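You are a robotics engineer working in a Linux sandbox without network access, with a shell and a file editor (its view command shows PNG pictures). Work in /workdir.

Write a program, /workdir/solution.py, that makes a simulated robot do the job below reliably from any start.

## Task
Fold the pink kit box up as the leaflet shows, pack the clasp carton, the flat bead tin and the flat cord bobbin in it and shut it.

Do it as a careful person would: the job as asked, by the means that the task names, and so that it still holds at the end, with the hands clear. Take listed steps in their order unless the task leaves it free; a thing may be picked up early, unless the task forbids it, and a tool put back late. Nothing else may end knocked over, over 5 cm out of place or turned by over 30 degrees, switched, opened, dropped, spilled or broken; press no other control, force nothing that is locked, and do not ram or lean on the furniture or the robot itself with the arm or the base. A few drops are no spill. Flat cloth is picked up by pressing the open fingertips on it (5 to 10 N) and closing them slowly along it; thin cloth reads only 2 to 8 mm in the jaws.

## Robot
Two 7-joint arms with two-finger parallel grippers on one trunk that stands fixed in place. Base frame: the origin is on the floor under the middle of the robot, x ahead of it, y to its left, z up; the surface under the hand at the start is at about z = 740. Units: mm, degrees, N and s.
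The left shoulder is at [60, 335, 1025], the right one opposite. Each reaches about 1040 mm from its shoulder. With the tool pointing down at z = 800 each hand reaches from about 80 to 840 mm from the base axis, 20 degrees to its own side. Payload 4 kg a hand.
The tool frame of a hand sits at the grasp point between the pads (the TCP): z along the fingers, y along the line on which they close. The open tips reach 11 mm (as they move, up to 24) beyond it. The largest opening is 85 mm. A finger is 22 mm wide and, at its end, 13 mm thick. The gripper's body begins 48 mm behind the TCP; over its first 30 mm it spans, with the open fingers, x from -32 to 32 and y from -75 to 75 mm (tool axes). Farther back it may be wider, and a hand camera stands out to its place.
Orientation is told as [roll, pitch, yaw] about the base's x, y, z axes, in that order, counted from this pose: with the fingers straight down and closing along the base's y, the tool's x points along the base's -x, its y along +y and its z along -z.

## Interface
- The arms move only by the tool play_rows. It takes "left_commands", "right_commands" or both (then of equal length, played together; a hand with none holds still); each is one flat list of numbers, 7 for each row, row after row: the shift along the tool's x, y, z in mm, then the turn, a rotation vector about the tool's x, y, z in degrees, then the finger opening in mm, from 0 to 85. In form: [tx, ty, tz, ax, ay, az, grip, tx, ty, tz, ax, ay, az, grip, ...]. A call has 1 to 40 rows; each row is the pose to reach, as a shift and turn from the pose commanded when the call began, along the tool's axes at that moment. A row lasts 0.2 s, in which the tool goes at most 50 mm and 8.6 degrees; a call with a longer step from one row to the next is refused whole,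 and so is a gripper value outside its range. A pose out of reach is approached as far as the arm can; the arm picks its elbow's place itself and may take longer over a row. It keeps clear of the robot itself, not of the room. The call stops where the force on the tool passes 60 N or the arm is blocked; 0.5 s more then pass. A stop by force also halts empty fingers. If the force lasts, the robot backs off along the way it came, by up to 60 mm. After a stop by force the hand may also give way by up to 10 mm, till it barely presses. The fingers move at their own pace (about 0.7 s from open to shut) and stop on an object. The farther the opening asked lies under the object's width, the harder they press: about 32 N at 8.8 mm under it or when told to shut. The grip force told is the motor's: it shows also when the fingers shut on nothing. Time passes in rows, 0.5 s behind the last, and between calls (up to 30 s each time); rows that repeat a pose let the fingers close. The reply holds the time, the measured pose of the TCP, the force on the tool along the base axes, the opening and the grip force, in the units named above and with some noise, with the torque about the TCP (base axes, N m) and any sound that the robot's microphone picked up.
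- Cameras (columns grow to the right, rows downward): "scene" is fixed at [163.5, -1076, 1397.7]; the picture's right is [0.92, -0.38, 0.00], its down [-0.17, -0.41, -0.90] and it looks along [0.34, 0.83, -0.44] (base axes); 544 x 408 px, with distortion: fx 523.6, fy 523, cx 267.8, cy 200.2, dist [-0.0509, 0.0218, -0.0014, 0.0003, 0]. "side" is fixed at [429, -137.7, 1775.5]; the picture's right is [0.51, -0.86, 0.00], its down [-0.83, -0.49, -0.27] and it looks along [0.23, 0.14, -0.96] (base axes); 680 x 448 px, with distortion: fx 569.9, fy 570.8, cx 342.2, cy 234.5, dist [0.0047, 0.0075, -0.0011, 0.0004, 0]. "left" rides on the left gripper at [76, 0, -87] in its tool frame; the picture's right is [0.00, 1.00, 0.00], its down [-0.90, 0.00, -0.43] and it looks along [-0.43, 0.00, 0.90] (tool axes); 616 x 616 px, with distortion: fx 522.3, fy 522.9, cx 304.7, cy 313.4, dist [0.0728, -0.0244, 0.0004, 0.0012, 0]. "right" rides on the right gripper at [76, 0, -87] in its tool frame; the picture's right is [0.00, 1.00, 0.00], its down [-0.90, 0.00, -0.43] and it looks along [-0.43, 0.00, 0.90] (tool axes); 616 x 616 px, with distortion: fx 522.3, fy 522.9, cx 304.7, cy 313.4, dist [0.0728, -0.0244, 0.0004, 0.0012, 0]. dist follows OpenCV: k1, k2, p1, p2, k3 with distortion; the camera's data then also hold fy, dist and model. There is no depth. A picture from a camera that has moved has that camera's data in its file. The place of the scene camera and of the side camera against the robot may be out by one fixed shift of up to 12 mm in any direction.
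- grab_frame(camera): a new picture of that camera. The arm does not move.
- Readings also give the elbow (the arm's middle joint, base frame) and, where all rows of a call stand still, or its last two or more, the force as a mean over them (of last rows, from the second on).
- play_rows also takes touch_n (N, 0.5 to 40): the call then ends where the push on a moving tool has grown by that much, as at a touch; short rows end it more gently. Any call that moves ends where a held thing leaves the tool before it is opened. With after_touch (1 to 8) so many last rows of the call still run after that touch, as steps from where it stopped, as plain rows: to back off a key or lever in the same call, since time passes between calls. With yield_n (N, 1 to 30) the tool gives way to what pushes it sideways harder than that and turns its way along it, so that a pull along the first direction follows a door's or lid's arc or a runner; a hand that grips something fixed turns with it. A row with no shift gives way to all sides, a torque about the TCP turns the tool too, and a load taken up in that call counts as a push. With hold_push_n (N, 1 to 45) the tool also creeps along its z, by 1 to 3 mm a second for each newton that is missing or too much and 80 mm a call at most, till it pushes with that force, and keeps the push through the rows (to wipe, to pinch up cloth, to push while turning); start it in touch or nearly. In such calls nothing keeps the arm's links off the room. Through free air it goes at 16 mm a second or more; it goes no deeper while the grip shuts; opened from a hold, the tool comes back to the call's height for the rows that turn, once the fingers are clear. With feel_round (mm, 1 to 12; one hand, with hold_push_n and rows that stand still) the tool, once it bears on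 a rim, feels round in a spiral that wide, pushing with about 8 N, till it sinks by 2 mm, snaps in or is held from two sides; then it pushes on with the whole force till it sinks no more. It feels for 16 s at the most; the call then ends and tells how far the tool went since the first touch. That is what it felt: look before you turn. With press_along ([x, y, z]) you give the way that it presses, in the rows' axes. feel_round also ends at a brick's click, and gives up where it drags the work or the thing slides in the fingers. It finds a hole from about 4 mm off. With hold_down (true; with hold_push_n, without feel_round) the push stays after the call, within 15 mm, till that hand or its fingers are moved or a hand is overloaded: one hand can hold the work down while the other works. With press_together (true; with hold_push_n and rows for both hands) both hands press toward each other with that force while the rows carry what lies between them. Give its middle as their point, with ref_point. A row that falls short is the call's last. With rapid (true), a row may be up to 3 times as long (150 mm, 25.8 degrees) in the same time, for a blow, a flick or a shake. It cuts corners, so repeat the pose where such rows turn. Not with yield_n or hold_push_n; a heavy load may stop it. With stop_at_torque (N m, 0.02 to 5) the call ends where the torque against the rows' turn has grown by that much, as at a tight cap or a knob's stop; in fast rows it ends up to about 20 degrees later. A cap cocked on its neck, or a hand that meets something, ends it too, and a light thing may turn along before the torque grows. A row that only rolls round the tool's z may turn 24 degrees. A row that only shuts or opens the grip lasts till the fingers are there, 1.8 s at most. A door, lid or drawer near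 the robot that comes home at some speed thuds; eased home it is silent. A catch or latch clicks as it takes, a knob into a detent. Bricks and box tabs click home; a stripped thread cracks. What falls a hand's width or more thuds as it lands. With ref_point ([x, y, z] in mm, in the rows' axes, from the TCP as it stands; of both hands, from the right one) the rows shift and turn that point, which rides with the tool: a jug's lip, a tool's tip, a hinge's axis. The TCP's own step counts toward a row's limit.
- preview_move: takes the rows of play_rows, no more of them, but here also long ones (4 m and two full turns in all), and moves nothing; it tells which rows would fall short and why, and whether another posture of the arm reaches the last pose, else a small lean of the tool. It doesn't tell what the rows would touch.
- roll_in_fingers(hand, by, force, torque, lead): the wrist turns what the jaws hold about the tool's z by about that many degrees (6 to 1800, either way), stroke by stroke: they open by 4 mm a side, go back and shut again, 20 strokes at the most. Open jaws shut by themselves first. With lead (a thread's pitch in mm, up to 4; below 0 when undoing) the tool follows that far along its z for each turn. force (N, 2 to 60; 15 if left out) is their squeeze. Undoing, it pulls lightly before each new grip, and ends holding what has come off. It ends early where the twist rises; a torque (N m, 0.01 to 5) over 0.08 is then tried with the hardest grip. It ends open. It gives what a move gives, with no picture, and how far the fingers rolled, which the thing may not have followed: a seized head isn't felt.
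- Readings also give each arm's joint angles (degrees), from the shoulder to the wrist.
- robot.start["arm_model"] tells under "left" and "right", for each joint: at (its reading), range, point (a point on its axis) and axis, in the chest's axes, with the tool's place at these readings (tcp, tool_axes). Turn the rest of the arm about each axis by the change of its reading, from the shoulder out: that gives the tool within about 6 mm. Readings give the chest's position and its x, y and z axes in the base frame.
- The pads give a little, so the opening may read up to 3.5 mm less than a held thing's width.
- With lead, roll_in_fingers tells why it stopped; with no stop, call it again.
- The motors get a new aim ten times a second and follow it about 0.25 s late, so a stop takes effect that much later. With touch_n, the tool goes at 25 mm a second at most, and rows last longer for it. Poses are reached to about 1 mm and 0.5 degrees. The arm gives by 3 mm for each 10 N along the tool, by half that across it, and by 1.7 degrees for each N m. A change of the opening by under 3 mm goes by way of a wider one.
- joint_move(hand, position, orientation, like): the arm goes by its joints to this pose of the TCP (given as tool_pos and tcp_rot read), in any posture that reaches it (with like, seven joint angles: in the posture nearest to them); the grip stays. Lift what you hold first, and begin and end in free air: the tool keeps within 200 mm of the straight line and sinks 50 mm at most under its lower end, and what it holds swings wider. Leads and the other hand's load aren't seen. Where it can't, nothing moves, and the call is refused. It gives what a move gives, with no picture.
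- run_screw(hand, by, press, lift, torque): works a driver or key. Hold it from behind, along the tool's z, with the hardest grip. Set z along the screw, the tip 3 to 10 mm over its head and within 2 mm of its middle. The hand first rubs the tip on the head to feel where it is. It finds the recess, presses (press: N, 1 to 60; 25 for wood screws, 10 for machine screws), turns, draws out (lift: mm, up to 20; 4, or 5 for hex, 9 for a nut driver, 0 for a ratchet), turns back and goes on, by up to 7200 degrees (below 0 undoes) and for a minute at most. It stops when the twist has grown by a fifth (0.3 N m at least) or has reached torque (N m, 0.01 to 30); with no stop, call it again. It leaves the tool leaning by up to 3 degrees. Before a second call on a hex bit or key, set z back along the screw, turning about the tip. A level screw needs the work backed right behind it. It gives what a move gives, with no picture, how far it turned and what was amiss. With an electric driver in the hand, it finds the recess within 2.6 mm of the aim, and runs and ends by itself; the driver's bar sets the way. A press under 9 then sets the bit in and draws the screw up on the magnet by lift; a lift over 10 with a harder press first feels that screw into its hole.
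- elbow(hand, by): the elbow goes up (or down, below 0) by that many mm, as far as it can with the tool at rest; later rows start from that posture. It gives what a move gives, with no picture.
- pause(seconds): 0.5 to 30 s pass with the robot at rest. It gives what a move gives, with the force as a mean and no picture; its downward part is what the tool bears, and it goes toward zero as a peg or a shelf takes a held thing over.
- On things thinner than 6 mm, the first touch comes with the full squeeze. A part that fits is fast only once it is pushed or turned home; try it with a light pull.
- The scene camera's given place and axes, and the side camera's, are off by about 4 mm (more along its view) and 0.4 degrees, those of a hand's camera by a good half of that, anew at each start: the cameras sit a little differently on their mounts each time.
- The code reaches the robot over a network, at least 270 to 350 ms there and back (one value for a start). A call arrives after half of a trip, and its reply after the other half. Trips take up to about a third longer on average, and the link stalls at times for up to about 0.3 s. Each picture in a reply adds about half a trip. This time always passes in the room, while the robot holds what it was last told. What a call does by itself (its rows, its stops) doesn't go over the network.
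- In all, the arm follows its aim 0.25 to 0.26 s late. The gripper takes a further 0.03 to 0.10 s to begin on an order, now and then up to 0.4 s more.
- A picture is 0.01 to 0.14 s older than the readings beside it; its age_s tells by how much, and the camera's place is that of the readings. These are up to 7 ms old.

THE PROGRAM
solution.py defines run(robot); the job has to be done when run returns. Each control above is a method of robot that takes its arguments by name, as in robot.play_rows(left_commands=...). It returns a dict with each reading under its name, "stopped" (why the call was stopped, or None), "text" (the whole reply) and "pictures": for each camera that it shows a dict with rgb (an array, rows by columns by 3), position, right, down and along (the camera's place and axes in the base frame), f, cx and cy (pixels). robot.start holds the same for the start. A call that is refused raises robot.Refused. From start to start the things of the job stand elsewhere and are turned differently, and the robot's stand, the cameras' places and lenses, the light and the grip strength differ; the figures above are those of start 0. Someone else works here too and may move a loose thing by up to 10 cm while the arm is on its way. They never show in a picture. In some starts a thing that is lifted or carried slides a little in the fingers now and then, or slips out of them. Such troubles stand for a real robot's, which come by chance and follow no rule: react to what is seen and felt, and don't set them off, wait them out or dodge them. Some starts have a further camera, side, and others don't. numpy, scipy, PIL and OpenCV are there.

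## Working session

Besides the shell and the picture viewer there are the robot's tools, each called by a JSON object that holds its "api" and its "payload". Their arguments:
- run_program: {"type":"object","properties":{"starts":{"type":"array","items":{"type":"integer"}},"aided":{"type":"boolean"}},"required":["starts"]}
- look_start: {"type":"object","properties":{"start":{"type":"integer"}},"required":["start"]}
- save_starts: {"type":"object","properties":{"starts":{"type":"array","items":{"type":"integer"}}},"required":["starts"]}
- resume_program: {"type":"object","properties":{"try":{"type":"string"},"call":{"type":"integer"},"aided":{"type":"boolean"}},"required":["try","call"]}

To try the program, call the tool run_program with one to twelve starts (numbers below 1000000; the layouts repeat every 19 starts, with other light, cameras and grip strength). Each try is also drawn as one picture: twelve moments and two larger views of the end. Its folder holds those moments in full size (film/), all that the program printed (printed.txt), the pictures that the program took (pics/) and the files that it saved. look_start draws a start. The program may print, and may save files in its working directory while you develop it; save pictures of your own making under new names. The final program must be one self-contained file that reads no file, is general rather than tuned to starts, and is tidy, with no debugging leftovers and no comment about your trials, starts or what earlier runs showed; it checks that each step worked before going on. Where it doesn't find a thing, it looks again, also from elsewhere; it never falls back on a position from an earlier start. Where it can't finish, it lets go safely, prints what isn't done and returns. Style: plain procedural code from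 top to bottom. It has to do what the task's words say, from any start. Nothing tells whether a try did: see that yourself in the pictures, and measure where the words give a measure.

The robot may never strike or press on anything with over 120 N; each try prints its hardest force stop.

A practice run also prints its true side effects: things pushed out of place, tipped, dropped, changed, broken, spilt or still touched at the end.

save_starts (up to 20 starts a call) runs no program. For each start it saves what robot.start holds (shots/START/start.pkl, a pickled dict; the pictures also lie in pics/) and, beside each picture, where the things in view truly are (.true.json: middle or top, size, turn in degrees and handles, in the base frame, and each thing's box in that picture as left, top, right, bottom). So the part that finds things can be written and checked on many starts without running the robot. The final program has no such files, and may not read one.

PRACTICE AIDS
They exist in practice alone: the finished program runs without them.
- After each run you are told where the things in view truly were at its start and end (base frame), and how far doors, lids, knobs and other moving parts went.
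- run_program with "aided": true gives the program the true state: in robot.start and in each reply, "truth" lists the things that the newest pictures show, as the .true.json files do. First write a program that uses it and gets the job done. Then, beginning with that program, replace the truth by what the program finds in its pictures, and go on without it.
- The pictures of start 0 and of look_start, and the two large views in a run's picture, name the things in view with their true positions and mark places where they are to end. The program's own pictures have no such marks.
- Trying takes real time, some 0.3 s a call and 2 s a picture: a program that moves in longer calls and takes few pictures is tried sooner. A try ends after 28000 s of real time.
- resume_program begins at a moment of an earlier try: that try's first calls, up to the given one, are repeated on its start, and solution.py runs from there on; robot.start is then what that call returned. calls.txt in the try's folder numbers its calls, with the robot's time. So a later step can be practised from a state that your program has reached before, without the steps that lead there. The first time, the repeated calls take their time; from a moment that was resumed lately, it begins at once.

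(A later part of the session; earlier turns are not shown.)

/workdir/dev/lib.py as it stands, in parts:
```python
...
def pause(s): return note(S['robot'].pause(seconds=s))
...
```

```bash
cd /workdir
cat > dev/core.py <<'EOF'
import numpy as np
import cv2
from scipy.spatial.transform import Rotation

HANDS = ('left', 'right')
OTHER = {'left': 'right', 'right': 'left'}
SIDE = {'left': -1, 'right': 1}
DOWN = np.diag([-1.0, 1.0, -1.0])
S = {}


def sin(a):
    return np.sin(np.radians(a))


def cos(a):
    return np.cos(np.radians(a))


def turn(vector):
    return Rotation.from_rotvec(np.asarray(vector, float), degrees=True).as_matrix()


def tip_length(grip):
    return float(np.interp(grip, [0, 15, 30, 45, 60, 72, 85], [23.9, 24.2, 23.7, 22.1, 19.4, 16.2, 11.1]))


def P(u, v, w, lean_u=0, lean_v=0, cam=270, grip=0, rows=1):
    return [u, v, w, lean_u, lean_v, cam, grip, rows]


def to_base(hand, q):
    s = SIDE[hand]
    axes = S['axes'] @ turn([-q[4], s * q[3], 0]) @ turn([0, 0, 270 + s * (q[5] - 90)]) @ DOWN
    return S['origin'] + S['axes'] @ [s * q[0], q[1], q[2]] - axes[:, 2] * tip_length(q[6]), axes


def from_base(hand, place, axes, grip, cam_near):
    s = SIDE[hand]
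    local = S['axes'].T @ axes
    up = -local[:, 2]
    flat = np.hypot(up[0], up[1])
    lean = up[:2] / max(flat, 1e-9) * np.degrees(np.arctan2(flat, up[2]))
    x = turn([lean[1], -lean[0], 0]) @ local[:, 0]
    cam = np.degrees(np.arctan2(x[1], s * x[0]))
    tip = S['axes'].T @ (place + axes[:, 2] * tip_length(grip) - S['origin'])
    return np.array([s * tip[0], tip[1], tip[2], s * lean[0], lean[1], cam_near + (cam - cam_near + 180) % 360 - 180, grip])


def measured(hand):
    r = S['reply']
    return np.array(r[hand + '_tool_pos'], float), Rotation.from_euler('xyz', r[hand + '_tcp_rot'], degrees=True).as_matrix() @ DOWN


def where(hand):
    return from_base(hand, *measured(hand), S['reply'][hand + '_grip_width'], S['pose', hand][5])


def force(hand):
    return S['axes'].T @ S['reply'][hand + '_ft_force'] * [SIDE[hand], 1, 1]


def set_frame(centre, yaw):
    S['axes'] = turn([0, 0, yaw])
    S['origin'] = np.array([centre[0], centre[1], S['table']])
    S['yaw'] = yaw
    for hand in HANDS:
        q = S['pose', hand]
        S['pose', hand] = from_base(hand, *S['aim', hand], q[6], q[5])


def begin(robot):
    S.update(robot=robot, reply=robot.start, table=740.0)
    for hand in HANDS:
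        S['aim', hand] = measured(hand)
        wrist = robot.start[hand + '_joint angles'][6]
        S['pose', hand] = np.array([0, 0, 0, 0, 0, 135 + wrist, np.clip(robot.start[hand + '_grip_width'], 0, 85)], float)
    set_frame([500, 0], -90)


def expand(hand, path, step, angle):
    q = S['pose', hand]
    out = []
    for point in path:
        if np.isscalar(point):
            out += [q] * point
            continue
        goal = np.array(point[:7], float)
        n = point[7] if len(point) > 7 else 1
        while True:
            part = [q + (goal - q) * i / n for i in range(n + 1)]
            poses = [to_base(hand, x) for x in part]
            far = max(np.linalg.norm(a[0] - b[0]) / step for a, b in zip(poses, poses[1:]))
            wide = max(np.degrees(np.arccos(np.clip((np.sum(a[1] * b[1]) - 1) / 2, -1, 1))) / angle for a, b in zip(poses, poses[1:]))
            if max(far, wide) <= 1:
                break
            n = max(n + 1, int(n * max(far, wide)))
        out += part[1:]
        q = goal
    return out


def move(paths, step=45, angle=8.4, **options):
    rows = {hand: expand(hand, path, step, angle) for hand, path in paths.items()}
    count = max(len(x) for x in rows.values())
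    for hand in rows:
        rows[hand] += [rows[hand][-1]] * (count - len(rows[hand]))
    for first in range(0, count, 40):
        commands = {}
        for hand in rows:
            place0, axes0 = S['aim', hand]
            flat = []
            for q in rows[hand][first:first + 40]:
                place, axes = to_base(hand, q)
                flat += [*(axes0.T @ (place - place0)), *Rotation.from_matrix(axes0.T @ axes).as_rotvec(degrees=True), q[6]]
            commands[hand + '_commands'] = [round(float(x), 3) for x in flat]
        r = S['reply'] = S['robot'].play_rows(**commands, **options)
        note(r)
        short = bool(r['stopped']) or 'out of reach' in r['text']
        for hand in rows:
            q = S['pose', hand] = rows[hand][first:first + 40][-1]
            S['aim', hand] = to_base(hand, q)
            if short or 'hold_push_n' in options:
                S['aim', hand] = measured(hand)
                S['pose', hand] = from_base(hand, *measured(hand), q[6], q[5])
        if short:
            return False
    return True


def hold_down(hand, newton=25):
    down = S['aim', hand][1].T @ [0, 0, -1]
    move({hand: [7]}, hold_push_n=newton, hold_down=True, press_along=[float(x) for x in down])


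def raised(hand, height):
    q = S['pose', hand].copy()
    q[2] += height
    return list(q)
EOF
cat > dev/dbg.py <<'EOF'

np.set_printoptions(precision=1, suppress=True, linewidth=200)
_LOG = open('log.txt', 'w')
T = {'truth': {}, 'now': [], 'calls': 0}
def print(*a):
    _LOG.write(' '.join(str(x) for x in a) + '\n'); _LOG.flush()
def note(r):
    T['calls'] += 1
    if r.get('truth'):
        for x in r['truth']: T['truth'][x['name']] = x
        T['now'] = r['truth']
    for l in r.get('text', '').split('\n'):
        if any(k in l for k in ('reach', 'leant', 'sound', 'heard', 'click', 'clear', 'stopped')) and 'as much as was asked' not in l: print('    !!', l[:200])
    return r
def grab(c): return note(S['robot'].grab_frame(camera=c))['pictures'][c]
def true_frame():
    b = T['truth']['pink kit box']; set_frame(b['centre'], b['yaw'])
def ang(n): return T['truth']['pink kit box ' + n]['now']
def inv(p): return S['axes'].T @ (np.asarray(p, float) - S['origin'])
def angles():
    ab = lambda n: ''.join(w[0] for w in n[13:].split()) if n[13:] != 'lid' else 'lid'
    s = ' '.join(f"{ab(x['name'])}={x['now']:.0f}" for x in sorted(T['now'], key=lambda x: x['name']) if 'now' in x and abs(x['now']) > 1.5)
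    b = [x for x in T['now'] if x['name'] == 'pink kit box']
    return s + (f" box {inv(b[0]['centre']).round().astype(int)} {b[0]['yaw']-S['yaw']:.0f} t{b[0]['tilt']}" if b else '')
def st(tag='', *hands):
    r = S['reply']
    print(tag, f"#{T['calls']} t{r['time']:.0f}", *[f"| {h[0]} {where(h)[:3]} F{force(h).round().astype(int)}" + (f" g{r[h+'_grip_width']}" if r[h+'_grip_width']>0.5 else '') for h in hands or HANDS], '|', angles())
def joints(): print('   J', *[f"{h[0]} {np.array(S['reply'][h+'_joint angles']).round().astype(int)} el {np.array(S['reply'][h+'_elbow']).round().astype(int)}" for h in HANDS])
def dbegin(robot, **grips):
    begin(robot); note(robot.start); T['calls'] = 0; grab('side'); true_frame()
    for h, g in grips.items(): S['pose', h][6] = g
EOF
cat > dev/steps.py <<'EOF'


def hold_base(hand):
    move({hand: [P(0, -15, 100, 0, -20, 270, 85), P(0, -15, 9, 0, -20, 270, 85), 1]})
    hold_down(hand)


def hold_flap(hand):
    move({hand: [P(172, 0, 90, 15, 0, 0, 80), P(172, 0, 9, 15, 0, 0, 80), 1]})
    hold_down(hand, 35)


def wing_edge(angle, push, height=-1.0, rows=1):
    slant = np.degrees(np.arctan(0.376 * cos(angle)))
    r = 160 - push * 1.07
    return P(102 + 11 * sin(slant), 54 + 11 * cos(slant) + r * cos(angle), r * sin(angle) + height, 0, 0, 270 - slant, rows=rows)


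def under_lid(angle, u=66):
    w = 1.5 + 195 * sin(angle) - 21 * cos(min(angle, 90)) + 8 * sin(max(angle - 90, 0))
    return P(u, 54 + 195 * cos(angle) + 9 * sin(angle), max(11, w), 60, -6 * max(cos(angle), 0), 180)


def on_back(angle, r=58, u=0, lean=0):
    return P(u, 61.5 + r * cos(angle) + 1.5 * sin(angle), 1.5 + r * sin(angle) - 1.5 * cos(angle) + 11 * sin(lean), lean, 0, 180)


def raise_back(hand):
    other = OTHER[hand]
    move({hand: [P(150, 150, 150, 0, 0, 250), wing_edge(0, -7, 30), wing_edge(0, -7, 5)]})
    hold_base(other)
    move({hand: [wing_edge(0, -7, rows=2), 1, wing_edge(0, 5, rows=4), 1] + [wing_edge(a, 5) for a in range(2, 47, 2)]})
    st('lift1')
    move({hand: [wing_edge(a, 5) for a in (38, 30, 22)] + [wing_edge(16, -10), P(120, 256, 45, 20, -6, 200), under_lid(0, 110), 1, under_lid(0, 70), 1]}, step=20)
    st('under', hand)
    move({hand: [under_lid(a) for a in range(5, 106, 5)]})
    st('105', hand)
    move({hand: [under_lid(a) for a in range(96, 25, -10)]})
    move({other: [raised(other, 15), P(60, -30, 100, 0, -20, 270, 85)]})
    hold_flap(other)
    grab('side'); true_frame(); st('flap'); joints()
    slide = [on_back(128, 160, 40, 30), on_back(128, 120, 20, 10), on_back(128)]
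    move({hand: [under_lid(a) for a in range(30, 131, 10)] + slide + [on_back(a) for a in range(134, 171, 4)] + [2]})
    st('pressed')
    move({hand: [on_back(140), on_back(125), on_back(120, 120, 20, 10), on_back(115, 160, 40, 30)] + [under_lid(a) for a in range(110, 60, -10)] + [under_lid(70, 130), P(220, 60, 200, 30, 0, 200)]})
    grab('side'); st('B done')


def front_edge(angle, push, drop=0, height=-1.0, rows=1, u=-68):
    r = 68.3 - push
    if angle > 90:
        r, drop = r - drop, 0
    return P(u, -65 - r * cos(angle) - 1.5 * sin(angle), max(r * sin(angle) - drop, 0) + height + 3 * sin(max(angle - 90, 0)), 0.15 * max(angle - 40, 0), 0, 270, rows=rows)


def raise_front(hand):
    true_frame()
    move({hand: [P(150, -130, 150), front_edge(0, -7, height=40), front_edge(0, -7, height=5), 1, front_edge(0, -7, rows=2), 1, front_edge(0, 10, rows=5), 1]})
    st('F push')
    move({hand: [front_edge(a, 10) for a in np.arange(2.5, 41, 2.5)]})
    st('F lift1')
    move({hand: [front_edge(30, 6), front_edge(20, -6), front_edge(0, -6, height=2), 1]})
    st('F down')
    move({hand: [front_edge(a, 4, 14, 2) for a in range(5, 46, 5)]})
    st('F 45')
    move({hand: [front_edge(a, 0, 14, 2) for a in range(50, 91, 5)]})
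    st('F 90')
    move({hand: [front_edge(a, 0, 12, 2) for a in range(95, 171, 5)] + [2]})
    st('F pressed')
    move({hand: [front_edge(a, 0, 12, 2) for a in range(150, 59, -15)] + [P(-30, -130, 100), 1]})
    grab('side'); st('F done')


def at_ear(end, a, b, w, lean, grip, rows=1):
    return P(90 + a, end * (57 - b + grip / 2), w, lean, 0, 180, grip, rows)


def fold_ear(hand, end):
    grab('side'); true_frame()
    move({hand: [at_ear(end, 120, -22, 70, 50, 45), at_ear(end, 70, -22, 25, 58, 45), at_ear(end, 43, -22, 16, 58, 45), 1]})
    st('ear start', hand); joints()
    move({hand: [at_ear(end, 43, -4, 16, 58, 45, 3), at_ear(end, 38, 14, 16, 58, 45, 4), 1]})
    st('ear 1', hand)
    move({hand: [at_ear(end, 24, 25, 22, 66, 45, 3), at_ear(end, 5, 27, 32, 74, 45, 3), 1]})
    st('ear 2', hand)
    move({hand: [at_ear(end, -20, 25, 33, 75, 45, 4), 1]})
    st('ear 3', hand)
    move({hand: [at_ear(end, -28, 12, 33, 75, 14, 4), 2]})
    grab('side'); st('ear 4', hand); joints()
    move({hand: [at_ear(end, -20, 25, 33, 75, 45, 3), at_ear(end, 20, 27, 33, 75, 45, 3), at_ear(end, 100, 20, 60, 60, 45), 1]})
    st('ear done', hand)
EOF
cat > dev/e6.py <<'EOF'


def run(robot):
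    dbegin(robot)
    raise_back('left')
    raise_front('left')
    move({'left': [P(200, -130, 120, 20, 0, 220, 45)]})
    fold_ear('left', -1)
    fold_ear('left', 1)
    grab('scene')
EOF
cat > b.sh <<'EOF'
cd /workdir; cat dev/core.py dev/dbg.py dev/steps.py dev/$1.py > solution.py; python3 -c "import ast;ast.parse(open('solution.py').read())"; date
EOF
cat > l.sh <<'EOF'
cd /workdir; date; n=$(ls runs|tail -1|cut -c1-3); for d in runs/${n}_*; do echo $d; cat $d/log.txt; grep -A12 Traceback $d/printed.txt; done
EOF
sh b.sh e6
```

```text
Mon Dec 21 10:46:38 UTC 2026
```

{"api": "run_program", "payload": {"starts": [13], "aided": true}}

```text
start 13: the program ran to its end; ended at 117 s after 41 calls; force stops 0; side effects: kit mailer right inner is still touched; picture: runs/023_start13/film.png
truly, at the start (base frame, mm): pink kit box middle [500.0, 36.0, 741.0], turned -86.0 degrees; clasp carton middle [644.0, -313.0, 748.0], turned -121.0 degrees; pink kit box inside top [504.0, 36.0, 743.0], turned -86.0 degrees; flat bead tin middle [766.0, -217.0, 748.0], turned -59.0 degrees; flat cord bobbin middle [590.0, 268.0, 748.0], turned -104.0 degrees; pink kit box left outer wall middle [491.0, 164.0, 741.0], turned to -0.0 degrees (shut 90.0, open 0.0); pink kit box left wall top middle [489.0, 202.0, 741.0], turned to 0.0 degrees (shut 90.0, open 0.0); pink kit box left inner wall middle [486.0, 239.0, 741.0], turned to 0.0 degrees (shut 90.0, open 0.0); pink kit box left back ear middle [579.0, 155.0, 741.0], turned to 0.0 degrees (shut 90.0, open 0.0); pink kit box left front ear middle [405.0, 144.0, 741.0], turned to -0.0 degrees (shut 90.0, open 0.0); pink kit box left lid wing middle [667.0, 155.0, 741.0], turned to 0.0 degrees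 (shut 90.0, open 0.0); pink kit box back wall middle [588.0, 42.0, 741.0], turned to -0.0 degrees (shut 90.0, open 0.0); pink kit box front wall middle [412.0, 30.0, 741.0], turned to 0.0 degrees (shut 90.0, open 0.0); pink kit box lid middle [675.0, 48.0, 741.0], turned to -0.0 degrees (shut 90.0, open 0.0); pink kit box right inner wall middle [513.0, -167.0, 741.0], turned to 0.0 degrees (shut 90.0, open 0.0); pink kit box right wall top middle [510.0, -129.0, 741.0], turned to 0.0 degrees (shut 90.0, open 0.0)
truly, at the end (base frame, mm): pink kit box middle [511.0, 37.0, 742.0], turned -88.0 degrees; clasp carton middle [644.0, -313.0, 748.0], turned -121.0 degrees; pink kit box inside top [515.0, 37.0, 743.0], turned -88.0 degrees; flat bead tin middle [766.0, -217.0, 748.0], turned -59.0 degrees; flat cord bobbin middle [590.0, 254.0, 748.0], turned -104.0 degrees; pink kit box right wall top middle [517.0, -129.0, 741.0], turned to -1.2 degrees (shut 90.0, open 0.0); pink kit box right inner wall middle [519.0, -166.0, 741.0], turned to 1.3 degrees (shut 90.0, open 0.0); pink kit box right outer wall middle [516.0, -91.0, 742.0], turned to -0.0 degrees (shut 90.0, open 0.0); pink kit box left inner wall middle [503.0, 240.0, 742.0], turned to -0.2 degrees (shut 90.0, open 0.0); pink kit box right back ear middle [582.0, -74.0, 772.0], turned to -7.7 degrees (shut 90.0, open 0.0); pink kit box left wall top middle [505.0, 203.0, 742.0], turned to -0.3 degrees (shut 90.0, open 0.0); pink kit box right front ear middle [428.0, -80.0, 745.0], turned to 1.3 degrees (shut 90.0, open 0.0); pink kit box left lid wing middle [597.0, 148.0, 857.0], turned to 1.1 degrees (shut 90.0, open 0.0); pink kit box left outer wall middle [506.0, 165.0, 742.0], turned to 0.3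 degrees (shut 90.0, open 0.0); pink kit box left back ear middle [549.0, 130.0, 780.0], turned to 85.3 degrees (shut 90.0, open 0.0); pink kit box right lid wing middle [605.0, -67.0, 857.0], turned to -0.0 degrees (shut 90.0, open 0.0)
truly, parts that move: pink kit box left outer wall turns from 90 (shut) to 0 (open) degrees: -0 at the start, -3.1 to 0.3 on the way, 0.3 at the end; pink kit box left wall top turns from 90 (shut) to 0 (open) degrees: 0 at the start, -0.5 to 0 on the way, -0.3 at the end; pink kit box left inner wall turns from 90 (shut) to 0 (open) degrees: 0 at the start, -0.3 to 0 on the way, -0.2 at the end; pink kit box left back ear turns from 90 (shut) to 0 (open) degrees: 0 at the start, -22 to 157.9 on the way, 85.3 at the end; pink kit box left front ear turns from 90 (shut) to 0 (open) degrees: -0 at the start, -0.3 to -0 on the way, -0.3 at the end; pink kit box left lid wing turns from 90 (shut) to 0 (open) degrees: 0 at the start, 0 to 8.6 on the way, 1.1 at the end; pink kit box back wall turns from 90 (shut) to 0 (open) degrees: -0 at the start, -0 to 147.6 on the way, 82.6 at the end; pink kit box front wall turns from 90 (shut) to 0 (open) degrees: 0 at the start, 0 to 5.1 on the way, 4.9 at the end
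```

```bash
sh /workdir/l.sh
```

```text
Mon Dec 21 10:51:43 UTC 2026
runs/023_start13
lift1 #5 t16 | l [107.1 175.4 114.1] F[1 6 3] | r [ -1.8 -15.8   5.6] F[ 5 -5 24] g85.6 | bw=36 llw=9 lid=14 box [-1 -1  1] 0 t0
under #6 t22 | l [ 69.9 249.3  11.6] F[2 2 1] | bw=11 box [-1 -1  1] 0 t0
105 #7 t27 | l [ 65.3  11.7 192.7] F[0 1 0] | bw=101 lid=8 box [-1 -1  1] 0 t0
flap #12 t43 | l [ 64.7 234.3  68.8] F[0 0 0] | r [172.8   2.3   4.5] F[ 3 -5 34] g82.8 | bw=43 box [0 0 2] 0 t0
   J l [-26  78 -49  62 -17  50 108] el [ 424  520 1114] r [  9  46  -7 100 -18  32 -84] el [ 360 -287 1316]
pressed #13 t51 | l [ 0.1 12.5 33.2] F[ 7  4 31] | r [172.8   2.3   4.5] F[ 3 -4 33] g82.8 | bw=147 lbe=-20 lid=2 rbe=-20 box [0 0 1] 0 t0
B done #15 t57 | l [219.8  60.3 199.1] F[0 0 0] | r [172.8   2.3   4.6] F[ 2 -6 34] g83.0 | bw=77 lbe=-8 rbe=-8 box [0 1 2] 0 t0
F push #16 t64 | l [ -69.  -131.2    0. ] F[  2 -12   7] | r [173.4   2.3   4.6] F[ 3 -3 33] g83.0 | bw=77 rbe=-8 box [0 3 2] -1 t0
F lift1 #17 t68 | l [ -68.1 -109.8   35.3] F[0 2 1] | r [172.4   4.2   4.6] F[ 1 -2 34] g83.2 | bw=76 fw=5 rbe=-8 box [ 1 13  2] -2 t0
F down #18 t70 | l [ -67.3 -138.8    3.7] F[-1  0  0] | r [172.4   4.2   4.7] F[ 0 -2 35] g83.2 | bw=76 fw=5 rbe=-8 box [ 1 12  2] -2 t0
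F 45 #19 t73 | l [ -68.4 -112.5   34.2] F[ 0 -1  0] | r [172.3   4.2   4.7] F[ 1 -2 33] g83.2 | bw=76 fw=5 rbe=-8 box [ 1 12  2] -2 t0
F 90 #20 t75 | l [-67.6 -66.9  57.1] F[1 1 0] | r [172.3   4.1   4.7] F[ 1 -3 33] g83.2 | bw=76 fw=5 rbe=-8 box [ 1 12  2] -2 t0
F pressed #21 t80 | l [-68.3  -9.8  15.6] F[-1  1  0] | r [172.3   4.    4.7] F[ 2 -3 34] g83.2 | bw=76 fw=5 rbe=-8 box [ 1 12  2] -2 t0
F done #23 t82 | l [ -28.6 -130.1   99.9] F[ 1 -1  0] | r [172.2   4.    4.6] F[ 1 -3 34] g83.2 | bw=76 fw=5 rbe=-8 box [ 1 12  2] -2 t0
ear start #26 t90 | l [ 132.3 -101.5   15.5] F[0 0 0] g44.9 | fw=5 rbe=-8 box [ 0 -1  2] 0 t0
   J l [-54  76 -50 121 -10  21 123] el [ 293  663 1133] r [  9  46  -7 101 -18  32 -84] el [ 361 -288 1316]
ear 1 #27 t92 | l [127.5 -65.3  16. ] F[0 0 1] g44.9 | lbe=-8 rbe=-8 box [ 0 -1  2] 0 t0
ear 2 #28 t94 | l [ 95.4 -51.5  31.7] F[-1  0 -1] g44.9 | fw=5 lbe=-8 rbe=-8 box [ 0 -1  2] 0 t0
ear 3 #29 t96 | l [ 69.2 -54.2  33.1] F[0 0 0] g44.9 | fw=5 lbe=-8 rbe=-8 box [ 0 -1  2] 0 t0
ear 4 #31 t98 | l [ 61.5 -51.7  33.7] F[ 0  0 -1] g14.0 | fw=5 lbe=-8 rbe=-8 box [ 0 -1  2] 0 t0
   J l [-51  92 -57 109 -13  28 128] el [ 320  661 1013] r [  9  46  -7 101 -18  32 -84] el [ 361 -288 1316]
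ear done #32 t101 | l [190.2 -59.2  60.4] F[0 0 0] g45.2 | lbe=-8 rbe=-8 box [ 0 -1  2] 0 t0
ear start #34 t105 | l [133.8 101.7  16.6] F[0 0 0] g45.2 | lbe=-4 rbe=-8 box [0 0 2] 0 t0
   J l [-38  78 -48  81 -12  47 113] el [ 380  586 1116] r [  9  46  -7 101 -18  32 -84] el [ 361 -288 1316]
ear 1 #35 t107 | l [128.7  65.6  16.6] F[0 1 0] g44.8 | lbe=36 rbe=-8 box [0 0 2] 0 t0
ear 2 #36 t110 | l [97.2 53.4 35.9] F[3 0 8] g45.3 | bw=78 lbe=81 low=-3 rbe=-8 row=2 box [0 0 9] 0 t3
ear 3 #37 t112 | l [72.9 55.9 36.7] F[4 1 8] g45.3 | bw=75 lbe=122 low=-2 rbe=-8 row=2 box [0 0 8] 0 t3
ear 4 #39 t114 | l [65.4 53.7 36.9] F[4 0 8] g14.1 | bw=83 lbe=158 low=-2 rbe=-8 rfe=2 row=2 box [0 0 6] 0 t2
   J l [-42  90 -57  89 -15  41 122] el [ 367  618 1034] r [  9  46  -7 101 -18  31 -84] el [ 361 -288 1316]
ear done #40 t117 | l [190.8  58.9  60.7] F[ 0 -1 -1] g45.2 | lbe=85 rbe=-8 box [0 0 2] 0 t0
```

```bash
cd /workdir; python3 - <<'EOF'
s=open('dev/steps.py').read()
s=s.replace('''def hold_base(hand):
    move({hand: [P(0, -15, 100, 0, -20, 270, 85), P(0, -15, 9, 0, -20, 270, 85), 1]})
    hold_down(hand)
''','''def hold_base(hand, v, lean, newton=25):
    move({hand: [P(0, v, 50, 0, lean, 270, 85), P(0, v, 9, 0, lean, 270, 85), 1]})
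    hold_down(hand, newton)
''')
s=s.replace('''    move({hand: [P(150, 150, 150, 0, 0, 250), wing_edge(0, -7, 30), wing_edge(0, -7, 5)]})
    hold_base(other)
''','''    move({hand: [P(250, 0, 80, 10, 0, 260), wing_edge(0, -7, 60), wing_edge(0, -7, 5)]})
    move({other: [raised(other, 15)]})
    true_frame()
    hold_base(other, -15, -20)
''')
s=s.replace('''on_back(a) for a in range(134, 171, 4)] + [2]})''','''on_back(a) for a in range(134, 171, 4)] + [20]})''')
a=s.index('def raise_front'); b=s.index('def at_ear')
s=s[:a]+'''def break_front(hand):
    move({hand: [P(150, -130, 150), front_edge(0, -7, height=40, u=30), front_edge(0, -7, height=5, u=30)], OTHER[hand]: [P(120, 60, 150, 0, 0, 270, 85)]})
    hold_base(OTHER[hand], 38, 6, 40)
    st('F held')
    move({hand: [front_edge(0, -7, rows=2, u=30), 1, front_edge(0, 8, rows=4, u=30)] + [front_edge(a, 8, u=30) for a in range(3, 43, 3)]})
    st('F lift1')
    move({hand: [front_edge(30, 4, u=30), front_edge(20, -8, u=30), P(150, -150, 60)]})
    st('F down')


def raise_front(hand):
    true_frame()
    move({hand: [P(150, -130, 150), front_edge(0, -6, height=40), front_edge(0, -6, height=2), 1] + [front_edge(a, 3, 14, 2) for a in range(5, 46, 5)]})
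    st('F 45')
    move({hand: [front_edge(a, 0, 14, 2) for a in range(50, 91, 5)]})
    st('F 90')
    for wait in (1, 25, 1):
        move({hand: [front_edge(a, 0, 12, 2) for a in range(95, 171, 7)] + [wait]})
        st('F pressed', hand)
        move({hand: [front_edge(a, 0, 12, 2) for a in range(150, 59, -15)] + [3]})
        st('F rest', hand)
    move({hand: [P(-30, -130, 100), 1]})
    grab('side'); st('F done')


'''+s[b:]
s=s.replace('''    st('ear start', hand); joints()
    move({hand: [at_ear(end, 43, -4, 16, 58, 45, 3), at_ear(end, 38, 14, 16, 58, 45, 4), 1]})
    st('ear 1', hand)
    move({hand: [at_ear(end, 24, 25, 22, 66, 45, 3), at_ear(end, 5, 27, 32, 74, 45, 3), 1]})
    st('ear 2', hand)
    move({hand: [at_ear(end, -20, 25, 33, 75, 45, 4), 1]})
    st('ear 3', hand)
    move({hand: [at_ear(end, -28, 12, 33, 75, 14, 4), 2]})
    grab('side'); st('ear 4', hand); joints()
    move({hand: [at_ear(end, -20, 25, 33, 75, 45, 3), at_ear(end, 20, 27, 33, 75, 45, 3), at_ear(end, 100, 20, 60, 60, 45), 1]})
''','''    move({hand: [at_ear(end, 43, -4, 16, 58, 45, 3), at_ear(end, 38, 16, 16, 58, 45, 3), at_ear(end, 20, 28, 16, 58, 45, 3)]})
    st('ear 1', hand)
    move({hand: [at_ear(end, 45, 2, 24, 62, 45, 2), at_ear(end, 48, 2, 39, 74, 45), at_ear(end, 24, 24, 39, 74, 45, 3), at_ear(end, 5, 27, 39, 74, 45, 2), at_ear(end, -20, 25, 39, 74, 45, 3), 1]})
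    st('ear 3', hand)
    move({hand: [at_ear(end, -28, 11, 39, 74, 13, 4), 3]})
    st('ear 4', hand)
    move({hand: [at_ear(end, -20, 25, 39, 74, 45, 3), at_ear(end, 20, 27, 39, 74, 45, 3), at_ear(end, 100, 20, 60, 60, 45), 1]})
''')
open('dev/steps.py','w').write(s)
EOF
cat > dev/e6.py <<'EOF'


def run(robot):
    dbegin(robot)
    break_front('left')
    raise_back('left')
    raise_front('left')
    move({'left': [P(200, -130, 120, 20, 0, 220, 45)]})
    fold_ear('left', -1)
    fold_ear('left', 1)
    move({'left': [P(250, 0, 120, 15, 0, 90, 80)], 'right': [raised('right', 40), P(250, -60, 120, 30, 0, 150, 45)]})
    grab('side'); true_frame()
    hold_flap('left')
    fold_ear('right', -1)
    fold_ear('right', 1)
    move({'right': [P(250, 0, 150)], 'left': [raised('left', 40), P(250, 0, 150)]})
    grab('side'); st('ears done')
    grab('scene')
EOF
sh b.sh e6
```

```text
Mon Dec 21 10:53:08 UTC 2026
```

{"api": "run_program", "payload": {"starts": [18], "aided": true}}

```text
start 18: the program ran to its end; ended at 193 s after 64 calls; force stops 1, the hardest at 60 N; side effects: none; picture: runs/024_start18/film.png
truly, at the start (base frame, mm): pink kit box middle [464.0, -50.0, 741.0], turned -88.0 degrees; clasp carton middle [706.0, -337.0, 748.0], turned 125.0 degrees; pink kit box inside top [468.0, -49.0, 743.0], turned -88.0 degrees; flat bead tin middle [619.0, -238.0, 748.0], turned -6.0 degrees; flat cord bobbin middle [652.0, 243.0, 748.0], turned 74.0 degrees; pink kit box left inner wall middle [455.0, 153.0, 741.0], turned to 0.0 degrees (shut 90.0, open 0.0); pink kit box left wall top middle [457.0, 116.0, 741.0], turned to 0.0 degrees (shut 90.0, open 0.0); pink kit box left outer wall middle [458.0, 78.0, 741.0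], turned to -0.0 degrees (shut 90.0, open 0.0); pink kit box left back ear middle [546.0, 68.0, 741.0], turned to 0.0 degrees (shut 90.0, open 0.0); pink kit box left lid wing middle [634.0, 65.0, 741.0], turned to 0.0 degrees (shut 90.0, open 0.0); pink kit box left front ear middle [372.0, 60.0, 741.0], turned to -0.0 degrees (shut 90.0, open 0.0); pink kit box right inner wall middle [472.0, -253.0, 741.0], turned to 0.0 degrees (shut 90.0, open 0.0); pink kit box right wall top middle [471.0, -215.0, 741.0], turned to 0.0 degrees (shut 90.0, open 0.0); pink kit box right outer wall middle [469.0, -178.0, 741.0], turned to -0.0 degrees (shut 90.0, open 0.0); pink kit box back wall middle [552.0, -46.0, 741.0], turned to -0.0 degrees (shut 90.0, open 0.0); pink kit box right front ear middle [381.0, -167.0, 741.0], turned to -0.0 degrees (shut 90.0, open 0.0)
truly, at the end (base frame, mm): pink kit box middle [464.0, -49.0, 742.0], turned -88.0 degrees; clasp carton middle [706.0, -337.0, 748.0], turned 125.0 degrees; pink kit box inside top [468.0, -49.0, 743.0], turned -88.0 degrees; flat bead tin middle [619.0, -238.0, 748.0], turned -6.0 degrees; flat cord bobbin middle [652.0, 243.0, 748.0], turned 74.0 degrees; pink kit box left inner wall middle [458.0, 154.0, 742.0], turned to 0.3 degrees (shut 90.0, open 0.0); pink kit box right inner wall middle [470.0, -252.0, 742.0], turned to 1.0 degrees (shut 90.0, open 0.0); pink kit box left wall top middle [459.0, 116.0, 742.0], turned to -0.3 degrees (shut 90.0, open 0.0); pink kit box right wall top middle [469.0, -215.0, 742.0], turned to -1.1 degrees (shut 90.0, open 0.0); pink kit box left front ear middle [400.0, 62.0, 774.0], turned to -14.1 degrees (shut 90.0, open 0.0); pink kit box right front ear middle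 [407.0, -164.0, 774.0], turned to -14.2 degrees (shut 90.0, open 0.0); pink kit box left outer wall middle [461.0, 79.0, 742.0], turned to 0.0 degrees (shut 90.0, open 0.0); pink kit box right outer wall middle [468.0, -177.0, 742.0], turned to 0.1 degrees (shut 90.0, open 0.0); pink kit box left back ear middle [548.0, 67.0, 742.0], turned to 0.3 degrees (shut 90.0, open 0.0); pink kit box right back ear middle [555.0, -161.0, 742.0], turned to 1.1 degrees (shut 90.0, open 0.0); pink kit box left lid wing middle [636.0, 63.0, 742.0], turned to 0.2 degrees (shut 90.0, open 0.0)
truly, parts that move: pink kit box left inner wall turns from 90 (shut) to 0 (open) degrees: 0 at the start, 0 to 1 on the way, 0.3 at the end; pink kit box left wall top turns from 90 (shut) to 0 (open) degrees: 0 at the start, -0.8 to 0 on the way, -0.3 at the end; pink kit box left outer wall turns from 90 (shut) to 0 (open) degrees: -0 at the start, -0.1 to 0.7 on the way, 0 at the end; pink kit box left back ear turns from 90 (shut) to 0 (open) degrees: 0 at the start, 0 to 0.3 on the way, 0.3 at the end; pink kit box left lid wing turns from 90 (shut) to 0 (open) degrees: 0 at the start, 0 to 0.2 on the way, 0.2 at the end; pink kit box left front ear turns from 90 (shut) to 0 (open) degrees: -0 at the start, -44.9 to 0.1 on the way, -14.1 at the end; pink kit box right inner wall turns from 90 (shut) to 0 (open) degrees: 0 at the start, 0 to 1.5 on the way, 1 at the end; pink kit box right wall top turns from 90 (shut) to 0 (open) degrees: 0 at the start, -1.3 to 0 on the way, -1.1 at the end
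```

```bash
sh /workdir/l.sh
```

```text
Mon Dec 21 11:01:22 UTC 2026
runs/024_start18
F held #4 t8 | l [  30.5 -139.6    3.1] F[ 0 -1  0] | r [-1.9 37.4  2.3] F[  8 -11  41] g86.3 |  box [-1  0  1] 0 t0
F lift1 #5 t13 | l [  32.5 -118.1   38.3] F[ 1 -8  2] | r [-3.5 42.   2.1] F[ 3 -2 38] g86.5 | fw=34 box [-2  5  2] 0 t0
F down #6 t16 | l [ 150.5 -150.    59.8] F[-1  0  0] | r [-3.6 42.1  2.1] F[ 3 -3 39] g86.5 | fw=12 box [-2  5  1] 0 t0
    !! stopped in row 3 (right hand): the held thing left the tool; the commanded pose is now the measured one
lift1 #11 t31 | l [104.6 172.3 111.2] F[-1  0  0] | r [-0.6 13.9  2.4] F[ 4 -5 24] g86.0 | fw=12 box [  1 -10   1] 1 t0
under #12 t37 | l [ 73.5 249.8  12.3] F[5 0 2] | fw=12 box [ 1 -9  1] 1 t0
105 #13 t42 | l [ 66.7  13.9 193.5] F[ 0  1 -1] | fw=12 box [ 1 -9  1] 0 t0
flap #18 t59 | l [ 67.4 242.   67.8] F[ 0 -1  0] | r [169.9   7.3   4. ] F[-1 -3 34] g85.5 |  box [0 0 2] 0 t0
   J l [-21  79 -54  68 -13  41 104] el [ 442  486 1112] r [ -4  43 -11 112 -16  26 -79] el [ 344 -353 1334]
pressed #20 t72 | l [-0.1  4.6 14.7] F[ 1 -1  0] | r [169.9   7.3   4. ] F[-1 -4 34] g85.5 | fw=12 box [0 0 2] 0 t0
B done #22 t77 | l [221.   60.3 201.4] F[0 1 0] | r [170.    7.5   4. ] F[-1 -3 33] g85.5 | fw=12 box [0 0 2] 0 t0
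F 45 #23 t84 | l [ -68.  -117.2   35. ] F[ 2 -5  0] | r [170.1   7.7   4. ] F[-1 -3 35] g85.5 | fw=40 box [0 1 3] 0 t0
F 90 #24 t87 | l [-68.7 -68.6  57.8] F[ 0 -2  1] | r [170.1   7.8   4. ] F[-3 -4 34] g85.5 | fw=87 box [0 1 2] 0 t0
F pressed #25 t90 | l [-69.6 -15.5  35.5] F[  7 -10  26] | fw=145 lfe=-13 rfe=-13 box [1 4 1] 0 t0
F rest #26 t93 | l [ -67.  -100.8   50.5] F[0 1 0] | fw=75 lfe=-5 rfe=-5 box [1 4 2] 0 t0
F pressed #27 t101 | l [-68.3 -12.5  28.1] F[ 4 -4 13] | fw=153 lfe=-44 rfe=-44 box [1 4 1] 0 t0
F rest #28 t104 | l [-67.2 -99.9  50.4] F[0 0 0] | fw=89 lfe=-19 rfe=-19 box [1 4 2] 0 t0
F pressed #29 t107 | l [-68.1 -14.9  30.8] F[ 7 -9 20] | fw=149 lfe=-28 rfe=-28 box [1 4 1] 0 t0
F rest #30 t110 | l [ -67.6 -100.2   49.4] F[0 0 0] | fw=89 lfe=-19 rfe=-19 box [1 4 2] 0 t0
F done #32 t111 | l [ -30.2 -130.2  102.5] F[-1  0  1] | r [170.9   8.7   4.2] F[ 1 -3 34] g85.5 | fw=89 lfe=-19 rfe=-19 box [1 4 2] 0 t0
ear 1 #36 t121 | l [109.7 -51.9  16.4] F[ 0  0 -1] g47.1 | fw=89 lfe=-19 rfe=-19 box [0 0 2] 0 t0
ear 3 #37 t124 | l [ 70.5 -53.9  41. ] F[0 0 0] g44.6 | fw=89 lfe=-18 rfe=-19 box [0 0 2] 0 t0
ear 4 #38 t126 | l [ 66.8 -52.7  41.1] F[11 -1  2] g14.1 | fw=92 lfe=-9 rfe=-19 box [0 0 2] 0 t0
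ear done #39 t129 | l [187.7 -58.9  59.9] F[0 1 0] g44.6 | fw=89 lfe=-14 rfe=-19 box [0 0 2] 0 t0
ear 1 #42 t135 | l [108.7  51.1  16.7] F[-1 -1  0] g44.6 | lfe=-14 rfe=-19 box [0 0 2] 0 t0
ear 3 #43 t138 | l [70.4 54.7 40.3] F[0 0 0] g44.6 | lfe=-14 rfe=-19 box [0 0 2] 0 t0
ear 4 #44 t140 | l [61.9 52.2 39.3] F[-1  1  1] g12.8 | lfe=-14 rfe=-19 box [0 0 2] 0 t0
ear done #45 t143 | l [190.3  57.5  60.2] F[-1  0  0] g44.9 | lfe=-14 rfe=-19 box [0 0 2] 0 t0
    !! stopped in row 9 (right hand): the force on the tool passed its limit at 60 N (the readings are from after the stop); the commanded pose is now the measured one
ear 1 #52 t161 | r [111.6 -52.   15.6] F[-1  0  0] g45.3 | fw=89 lfe=-14 rfe=-19 box [0 0 2] 0 t0
ear 3 #53 t164 | r [ 70.8 -53.7  38.8] F[0 0 0] g45.3 | fw=90 lfe=-14 rfe=-17 box [0 1 2] 0 t0
ear 4 #54 t166 | r [ 66.4 -51.5  39. ] F[ 6 -1  1] g13.7 | fw=90 lfe=-14 rfe=-6 box [-1  1  2] 0 t0
ear done #55 t169 | r [192.1 -59.8  60.1] F[-1  0  0] g44.7 | fw=89 lfe=-14 rfe=-14 box [-1  1  1] 0 t0
ear 1 #58 t175 | r [111.8  51.2  15.9] F[1 0 0] g44.7 | lfe=-14 rfe=-14 box [0 0 1] 0 t0
ear 3 #59 t178 | r [70.8 53.5 38.6] F[-1 -1  0] g44.7 | lfe=-14 rfe=-14 box [0 0 1] 0 t0
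ear 4 #60 t180 | r [63.5 52.8 38.7] F[-1  0 -1] g12.5 | lfe=-14 rfe=-14 box [0 0 1] 0 t0
ear done #61 t183 | r [192.5  59.9  60.5] F[0 0 0] g45.9 | lfe=-14 rfe=-14 box [0 0 1] 0 t0
ears done #63 t191 | l [250.1   0.5 149. ] F[-1  0  0] | r [251.9  -1.3 151.3] F[1 0 0] | lfe=-14 rfe=-14 box [0 0 2] 0 t0
```

```bash
cd /workdir; python3 - <<'EOF'
s=open('dev/core.py').read()
a=s.index('    for first in range(0, count, 40):'); b=s.index('def hold_down')
s=s[:a]+'''    first = 0
    while first < count:
        commands = {}
        for hand in rows:
            place0, axes0 = S['aim', hand]
            flat = []
            for q in rows[hand][first:first + 40]:
                place, axes = to_base(hand, q)
                flat += [*(axes0.T @ (place - place0)), *Rotation.from_matrix(axes0.T @ axes).as_rotvec(degrees=True), q[6]]
            commands[hand + '_commands'] = [round(float(x), 3) for x in flat]
        r = S['reply'] = S['robot'].play_rows(**commands, **options)
        note(r)
        short = bool(r['stopped']) or 'out of reach' in r['text']
        last = min(first + 40, count) - 1
        row = re.search(r'stopped in row (\\d+)', r['text'])
        if row:
            last = min(last, first + int(row.group(1)) - 1)
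        for hand in rows:
            q = S['pose', hand] = rows[hand][last]
            S['aim', hand] = to_base(hand, q)
            if short or 'hold_push_n' in options:
                S['aim', hand] = measured(hand)
                S['pose', hand] = from_base(hand, *measured(hand), q[6], q[5])
        if short and 'left the tool' in r['text'] and not S.get('carrying'):
            rest = {hand: [list(q) for q in rows[hand][last:]] for hand in rows}
            return move(rest, step, angle, **options)
        if short:
            return False
        first += 40
    return True


'''+s[b:]
s=s.replace('import numpy as np\n','import re\n\nimport numpy as np\n')
open('dev/core.py','w').write(s)
s=open('dev/steps.py').read()
s=s.replace('''    st('under', hand)
''','''    st('under', hand)
    assert ang('back wall') > 6
''')
s=s.replace('''range(134, 171, 4)] + [20]})
    st('pressed')
''','''range(135, 156, 4)] + [25]})
    st('pressed')
''')
s=s.replace('''    for wait in (1, 25, 1):
        move({hand: [front_edge(a, 0, 12, 2) for a in range(95, 171, 7)] + [wait]})
''','''    for wait in (3, 20):
        move({hand: [front_edge(a, 0, 12, 2) for a in range(95, 159, 7)] + [1]})
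        S['robot'].pause(seconds=wait)
''')
s=s.replace('''at_ear(end, 120, -22, 70, 50, 45), at_ear(end, 70, -22, 25, 58, 45), at_ear(end, 43, -22, 16, 58, 45), 1]''','''at_ear(end, 120, -34, 70, 50, 45), at_ear(end, 70, -34, 25, 58, 45), at_ear(end, 40, -34, 16, 58, 45)]''')
s=s.replace('''at_ear(end, 43, -4, 16, 58, 45, 3)''','''at_ear(end, 42, -4, 16, 58, 45, 4)''')
s=s.replace('''13, 4), 3]})
    st('ear 4', hand)''','''13, 4), 12]})
    st('ear 4', hand)''')
open('dev/steps.py','w').write(s)
EOF
sh b.sh e6
```

```text
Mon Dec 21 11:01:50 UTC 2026
```

{"api": "run_program", "payload": {"starts": [18], "aided": true}}

```text
start 18: the program crashed; ended at 39 s after 13 calls; force stops 0; side effects: kit mailer is still touched; kit mailer flap is still touched; picture: runs/025_start18/film.png
truly, at the start (base frame, mm): pink kit box middle [464.0, -50.0, 741.0], turned -88.0 degrees; clasp carton middle [706.0, -337.0, 748.0], turned 125.0 degrees; pink kit box inside top [468.0, -49.0, 743.0], turned -88.0 degrees; flat bead tin middle [619.0, -238.0, 748.0], turned -6.0 degrees; flat cord bobbin middle [652.0, 243.0, 748.0], turned 74.0 degrees; pink kit box left inner wall middle [455.0, 153.0, 741.0], turned to 0.0 degrees (shut 90.0, open 0.0); pink kit box left wall top middle [457.0, 116.0, 741.0], turned to 0.0 degrees (shut 90.0, open 0.0); pink kit box left outer wall middle [458.0, 78.0, 741.0], turned to -0.0 degrees (shut 90.0, open 0.0); pink kit box left back ear middle [546.0, 68.0, 741.0], turned to 0.0 degrees (shut 90.0, open 0.0); pink kit box left lid wing middle [634.0, 65.0, 741.0], turned to 0.0 degrees (shut 90.0, open 0.0); pink kit box left front ear middle [372.0, 60.0, 741.0], turned to -0.0 degrees (shut 90.0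, open 0.0); pink kit box right inner wall middle [472.0, -253.0, 741.0], turned to 0.0 degrees (shut 90.0, open 0.0); pink kit box right wall top middle [471.0, -215.0, 741.0], turned to 0.0 degrees (shut 90.0, open 0.0); pink kit box right outer wall middle [469.0, -178.0, 741.0], turned to -0.0 degrees (shut 90.0, open 0.0); pink kit box back wall middle [552.0, -46.0, 741.0], turned to -0.0 degrees (shut 90.0, open 0.0); pink kit box right front ear middle [381.0, -167.0, 741.0], turned to -0.0 degrees (shut 90.0, open 0.0)
truly, at the end (base frame, mm): pink kit box middle [461.0, -50.0, 741.0], turned -88.0 degrees; clasp carton middle [706.0, -337.0, 748.0], turned 125.0 degrees; pink kit box inside top [465.0, -50.0, 743.0], turned -88.0 degrees; flat bead tin middle [619.0, -238.0, 748.0], turned -6.0 degrees; flat cord bobbin middle [652.0, 243.0, 748.0], turned 74.0 degrees; pink kit box front wall middle [374.0, -53.0, 748.0], turned to 11.0 degrees (shut 90.0, open 0.0); pink kit box left lid wing middle [633.0, 63.0, 742.0], turned to 0.0 degrees (shut 90.0, open 0.0); pink kit box tuck flap middle [720.0, -42.0, 741.0], turned to 0.0 degrees (shut 90.0, open 0.0); pink kit box back wall middle [550.0, -47.0, 742.0], turned to 0.0 degrees (shut 90.0, open 0.0); pink kit box lid middle [637.0, -44.0, 742.0], turned to -0.1 degrees (shut 90.0, open 0.0); pink kit box right outer wall middle [465.0, -178.0, 742.0], turned to 0.1 degrees (shut 90.0, open 0.0); pink kit box left outer wall middle [457.0, 78.0, 742.0], turned to 0.0 degrees (shut 90.0, open 0.0); pink kit box right front ear middle [379.0, -166.0, 748.0], turned to 0.0 degrees (shut 90.0, open 0.0); pink kit box left front ear middle [371.0, 61.0, 748.0], turned to 0.0 degrees (shut 90.0, open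 0.0); pink kit box right back ear middle [552.0, -161.0, 742.0], turned to 0.1 degrees (shut 90.0, open 0.0); pink kit box left back ear middle [545.0, 67.0, 742.0], turned to 0.3 degrees (shut 90.0, open 0.0)
truly, parts that move: pink kit box left inner wall turns from 90 (shut) to 0 (open) degrees: 0 at the start, 0 to 0 on the way, 0 at the end; pink kit box left wall top turns from 90 (shut) to 0 (open) degrees: 0 at the start, 0 to 0 on the way, -0 at the end; pink kit box left outer wall turns from 90 (shut) to 0 (open) degrees: -0 at the start, -0 to 0.6 on the way, 0 at the end; pink kit box left back ear turns from 90 (shut) to 0 (open) degrees: 0 at the start, 0 to 0.3 on the way, 0.3 at the end; pink kit box left lid wing turns from 90 (shut) to 0 (open) degrees: 0 at the start, 0 to 0 on the way, 0 at the end; pink kit box left front ear turns from 90 (shut) to 0 (open) degrees: -0 at the start, -0 to -0 on the way, 0 at the end; pink kit box right inner wall turns from 90 (shut) to 0 (open) degrees: 0 at the start, 0 to 0 on the way, 0 at the end; pink kit box right wall top turns from 90 (shut) to 0 (open) degrees: 0 at the start, 0 to 0 on the way, -0 at the end
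Traceback (most recent call last):
  File "solution.py", line 286, in run
    raise_back('left')
    ~~~~~~~~~~^^^^^^^^
  File "solution.py", line 219, in raise_back
    assert ang('back wall') > 6
           ^^^^^^^^^^^^^^^^^^^^
AssertionError
```

```bash
sh /workdir/l.sh
```

```text
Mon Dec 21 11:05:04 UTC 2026
runs/025_start18
F held #4 t8 | l [  30.8 -139.3    3.3] F[0 0 0] | r [-1.5 37.6  2.3] F[  7 -10  39] g86.1 |  box [-1  0  1] 0 t0
F lift1 #5 t13 | l [  32.5 -118.4   37.6] F[  3 -10   1] | r [-2.9 42.6  2. ] F[ 5 -2 38] g86.4 | fw=33 box [-2  5  2] 0 t0
F down #6 t16 | l [ 150.8 -149.5   59.9] F[0 0 0] | r [-3.  42.7  2. ] F[ 4 -3 38] g86.4 | fw=11 box [-2  5  2] 0 t0
    !! stopped in row 3 (right hand): the held thing left the tool; the commanded pose is now the measured one
lift1 #12 t33 | l [105.  172.1 110.1] F[0 1 0] | r [  2.6 -13.9   5.7] F[ 3 -4 25] g85.3 | fw=11 box [ 2 -8  1] 0 t0
under #13 t39 | l [ 70.9 249.   10.1] F[1 0 1] | fw=11 box [ 2 -8  1] 0 t0
Traceback (most recent call last):
  File "solution.py", line 286, in run
    raise_back('left')
    ~~~~~~~~~~^^^^^^^^
  File "solution.py", line 219, in raise_back
    assert ang('back wall') > 6
           ^^^^^^^^^^^^^^^^^^^^
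AssertionError
```

```bash
cd /workdir; python3 - <<'EOF'
s=open('dev/steps.py').read()
s=s.replace('''    move({other: [raised(other, 15)]})
    true_frame()
''','''    st('before')
    move({other: [raised(other, 15)]})
    st('raised')
    move({other: [raised(other, 15), 1]})
    st('raised')
    true_frame()
''')
s=s.replace('''    hold_base(other, -15, -20)
''','''    hold_base(other, -15, -20)
    st('held')
''')
open('dev/steps.py','w').write(s)
s=open('dev/e6.py').read()
s=s.replace("    break_front('left')\n","").replace("dbegin(robot)","dbegin(robot, left=0, right=85)")
open('dev/e7.py','w').write(s)
EOF
sh b.sh e7
```

```text
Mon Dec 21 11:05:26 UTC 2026
```

{"api": "resume_program", "payload": {"try": "025_start18", "call": 6, "aided": true}}

```text
start 18: the program ran to its end; ended at 217 s after 61 calls; force stops 2, the hardest at 60 N; side effects: none; picture: runs/026_start18/film.png
truly, at the start (base frame, mm): pink kit box middle [464.0, -50.0, 741.0], turned -88.0 degrees; clasp carton middle [706.0, -337.0, 748.0], turned 125.0 degrees; pink kit box inside top [468.0, -49.0, 743.0], turned -88.0 degrees; flat bead tin middle [619.0, -238.0, 748.0], turned -6.0 degrees; flat cord bobbin middle [652.0, 243.0, 748.0], turned 74.0 degrees; pink kit box left inner wall middle [455.0, 153.0, 741.0], turned to 0.0 degrees (shut 90.0, open 0.0); pink kit box left wall top middle [457.0, 116.0, 741.0], turned to 0.0 degrees (shut 90.0, open 0.0); pink kit box left outer wall middle [458.0, 78.0, 741.0], turned to -0.0 degrees (shut 90.0, open 0.0); pink kit box left back ear middle [546.0, 68.0, 741.0], turned to 0.0 degrees (shut 90.0, open 0.0); pink kit box left lid wing middle [634.0, 65.0, 741.0], turned to 0.0 degrees (shut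 90.0, open 0.0); pink kit box left front ear middle [372.0, 60.0, 741.0], turned to -0.0 degrees (shut 90.0, open 0.0); pink kit box right inner wall middle [472.0, -253.0, 741.0], turned to 0.0 degrees (shut 90.0, open 0.0); pink kit box right wall top middle [471.0, -215.0, 741.0], turned to 0.0 degrees (shut 90.0, open 0.0); pink kit box right outer wall middle [469.0, -178.0, 741.0], turned to -0.0 degrees (shut 90.0, open 0.0); pink kit box back wall middle [552.0, -46.0, 741.0], turned to -0.0 degrees (shut 90.0, open 0.0); pink kit box right front ear middle [381.0, -167.0, 741.0], turned to -0.0 degrees (shut 90.0, open 0.0)
truly, at the end (base frame, mm): pink kit box middle [493.0, 7.0, 741.0], turned -101.0 degrees; clasp carton middle [706.0, -337.0, 748.0], turned 125.0 degrees; pink kit box inside top [497.0, 7.0, 743.0], turned -101.0 degrees; flat bead tin middle [619.0, -238.0, 748.0], turned -6.0 degrees; flat cord bobbin middle [652.0, 243.0, 748.0], turned 74.0 degrees; pink kit box left lid wing middle [594.0, 97.0, 860.0], turned to 1.1 degrees (shut 90.0, open 0.0); pink kit box left inner wall middle [534.0, 206.0, 742.0], turned to 0.2 degrees (shut 90.0, open 0.0); pink kit box left wall top middle [526.0, 170.0, 742.0], turned to -0.1 degrees (shut 90.0, open 0.0); pink kit box right lid wing middle [553.0, -114.0, 859.0], turned to -1.2 degrees (shut 90.0, open 0.0); pink kit box left back ear middle [549.0, 88.0, 779.0], turned to 90.6 degrees (shut 90.0, open 0.0); pink kit box left outer wall middle [519.0, 133.0, 742.0], turned to 0.0 degrees (shut 90.0, open 0.0); pink kit box right inner wall middle [453.0, -192.0, 742.0], turned to 0.7 degrees (shut 90.0, open 0.0); pink kit box left front ear middle [431.0, 136.0, 745.0], turned to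 -0.5 degrees (shut 90.0, open 0.0); pink kit box right back ear middle [534.0, -117.0, 773.0], turned to -7.4 degrees (shut 90.0, open 0.0); pink kit box right wall top middle [460.0, -155.0, 742.0], turned to -0.7 degrees (shut 90.0, open 0.0); pink kit box lid middle [574.0, -9.0, 860.0], turned to 0.2 degrees (shut 90.0, open 0.0)
truly, parts that move: pink kit box left inner wall turns from 90 (shut) to 0 (open) degrees: 0 at the start, 0 to 1 on the way, 0.2 at the end; pink kit box left wall top turns from 90 (shut) to 0 (open) degrees: 0 at the start, -0.9 to 0 on the way, -0.1 at the end; pink kit box left outer wall turns from 90 (shut) to 0 (open) degrees: -0 at the start, -0 to 0.2 on the way, 0 at the end; pink kit box left back ear turns from 90 (shut) to 0 (open) degrees: 0 at the start, -27.5 to 160.9 on the way, 90.6 at the end; pink kit box left lid wing turns from 90 (shut) to 0 (open) degrees: 0 at the start, 0 to 9.2 on the way, 1.1 at the end; pink kit box left front ear turns from 90 (shut) to 0 (open) degrees: -0 at the start, -0.5 to 0.1 on the way, -0.5 at the end; pink kit box right inner wall turns from 90 (shut) to 0 (open) degrees: 0 at the start, 0 to 4 on the way, 0.7 at the end; pink kit box right wall top turns from 90 (shut) to 0 (open) degrees: 0 at the start, -1.2 to 3.2 on the way, -0.7 at the end
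```

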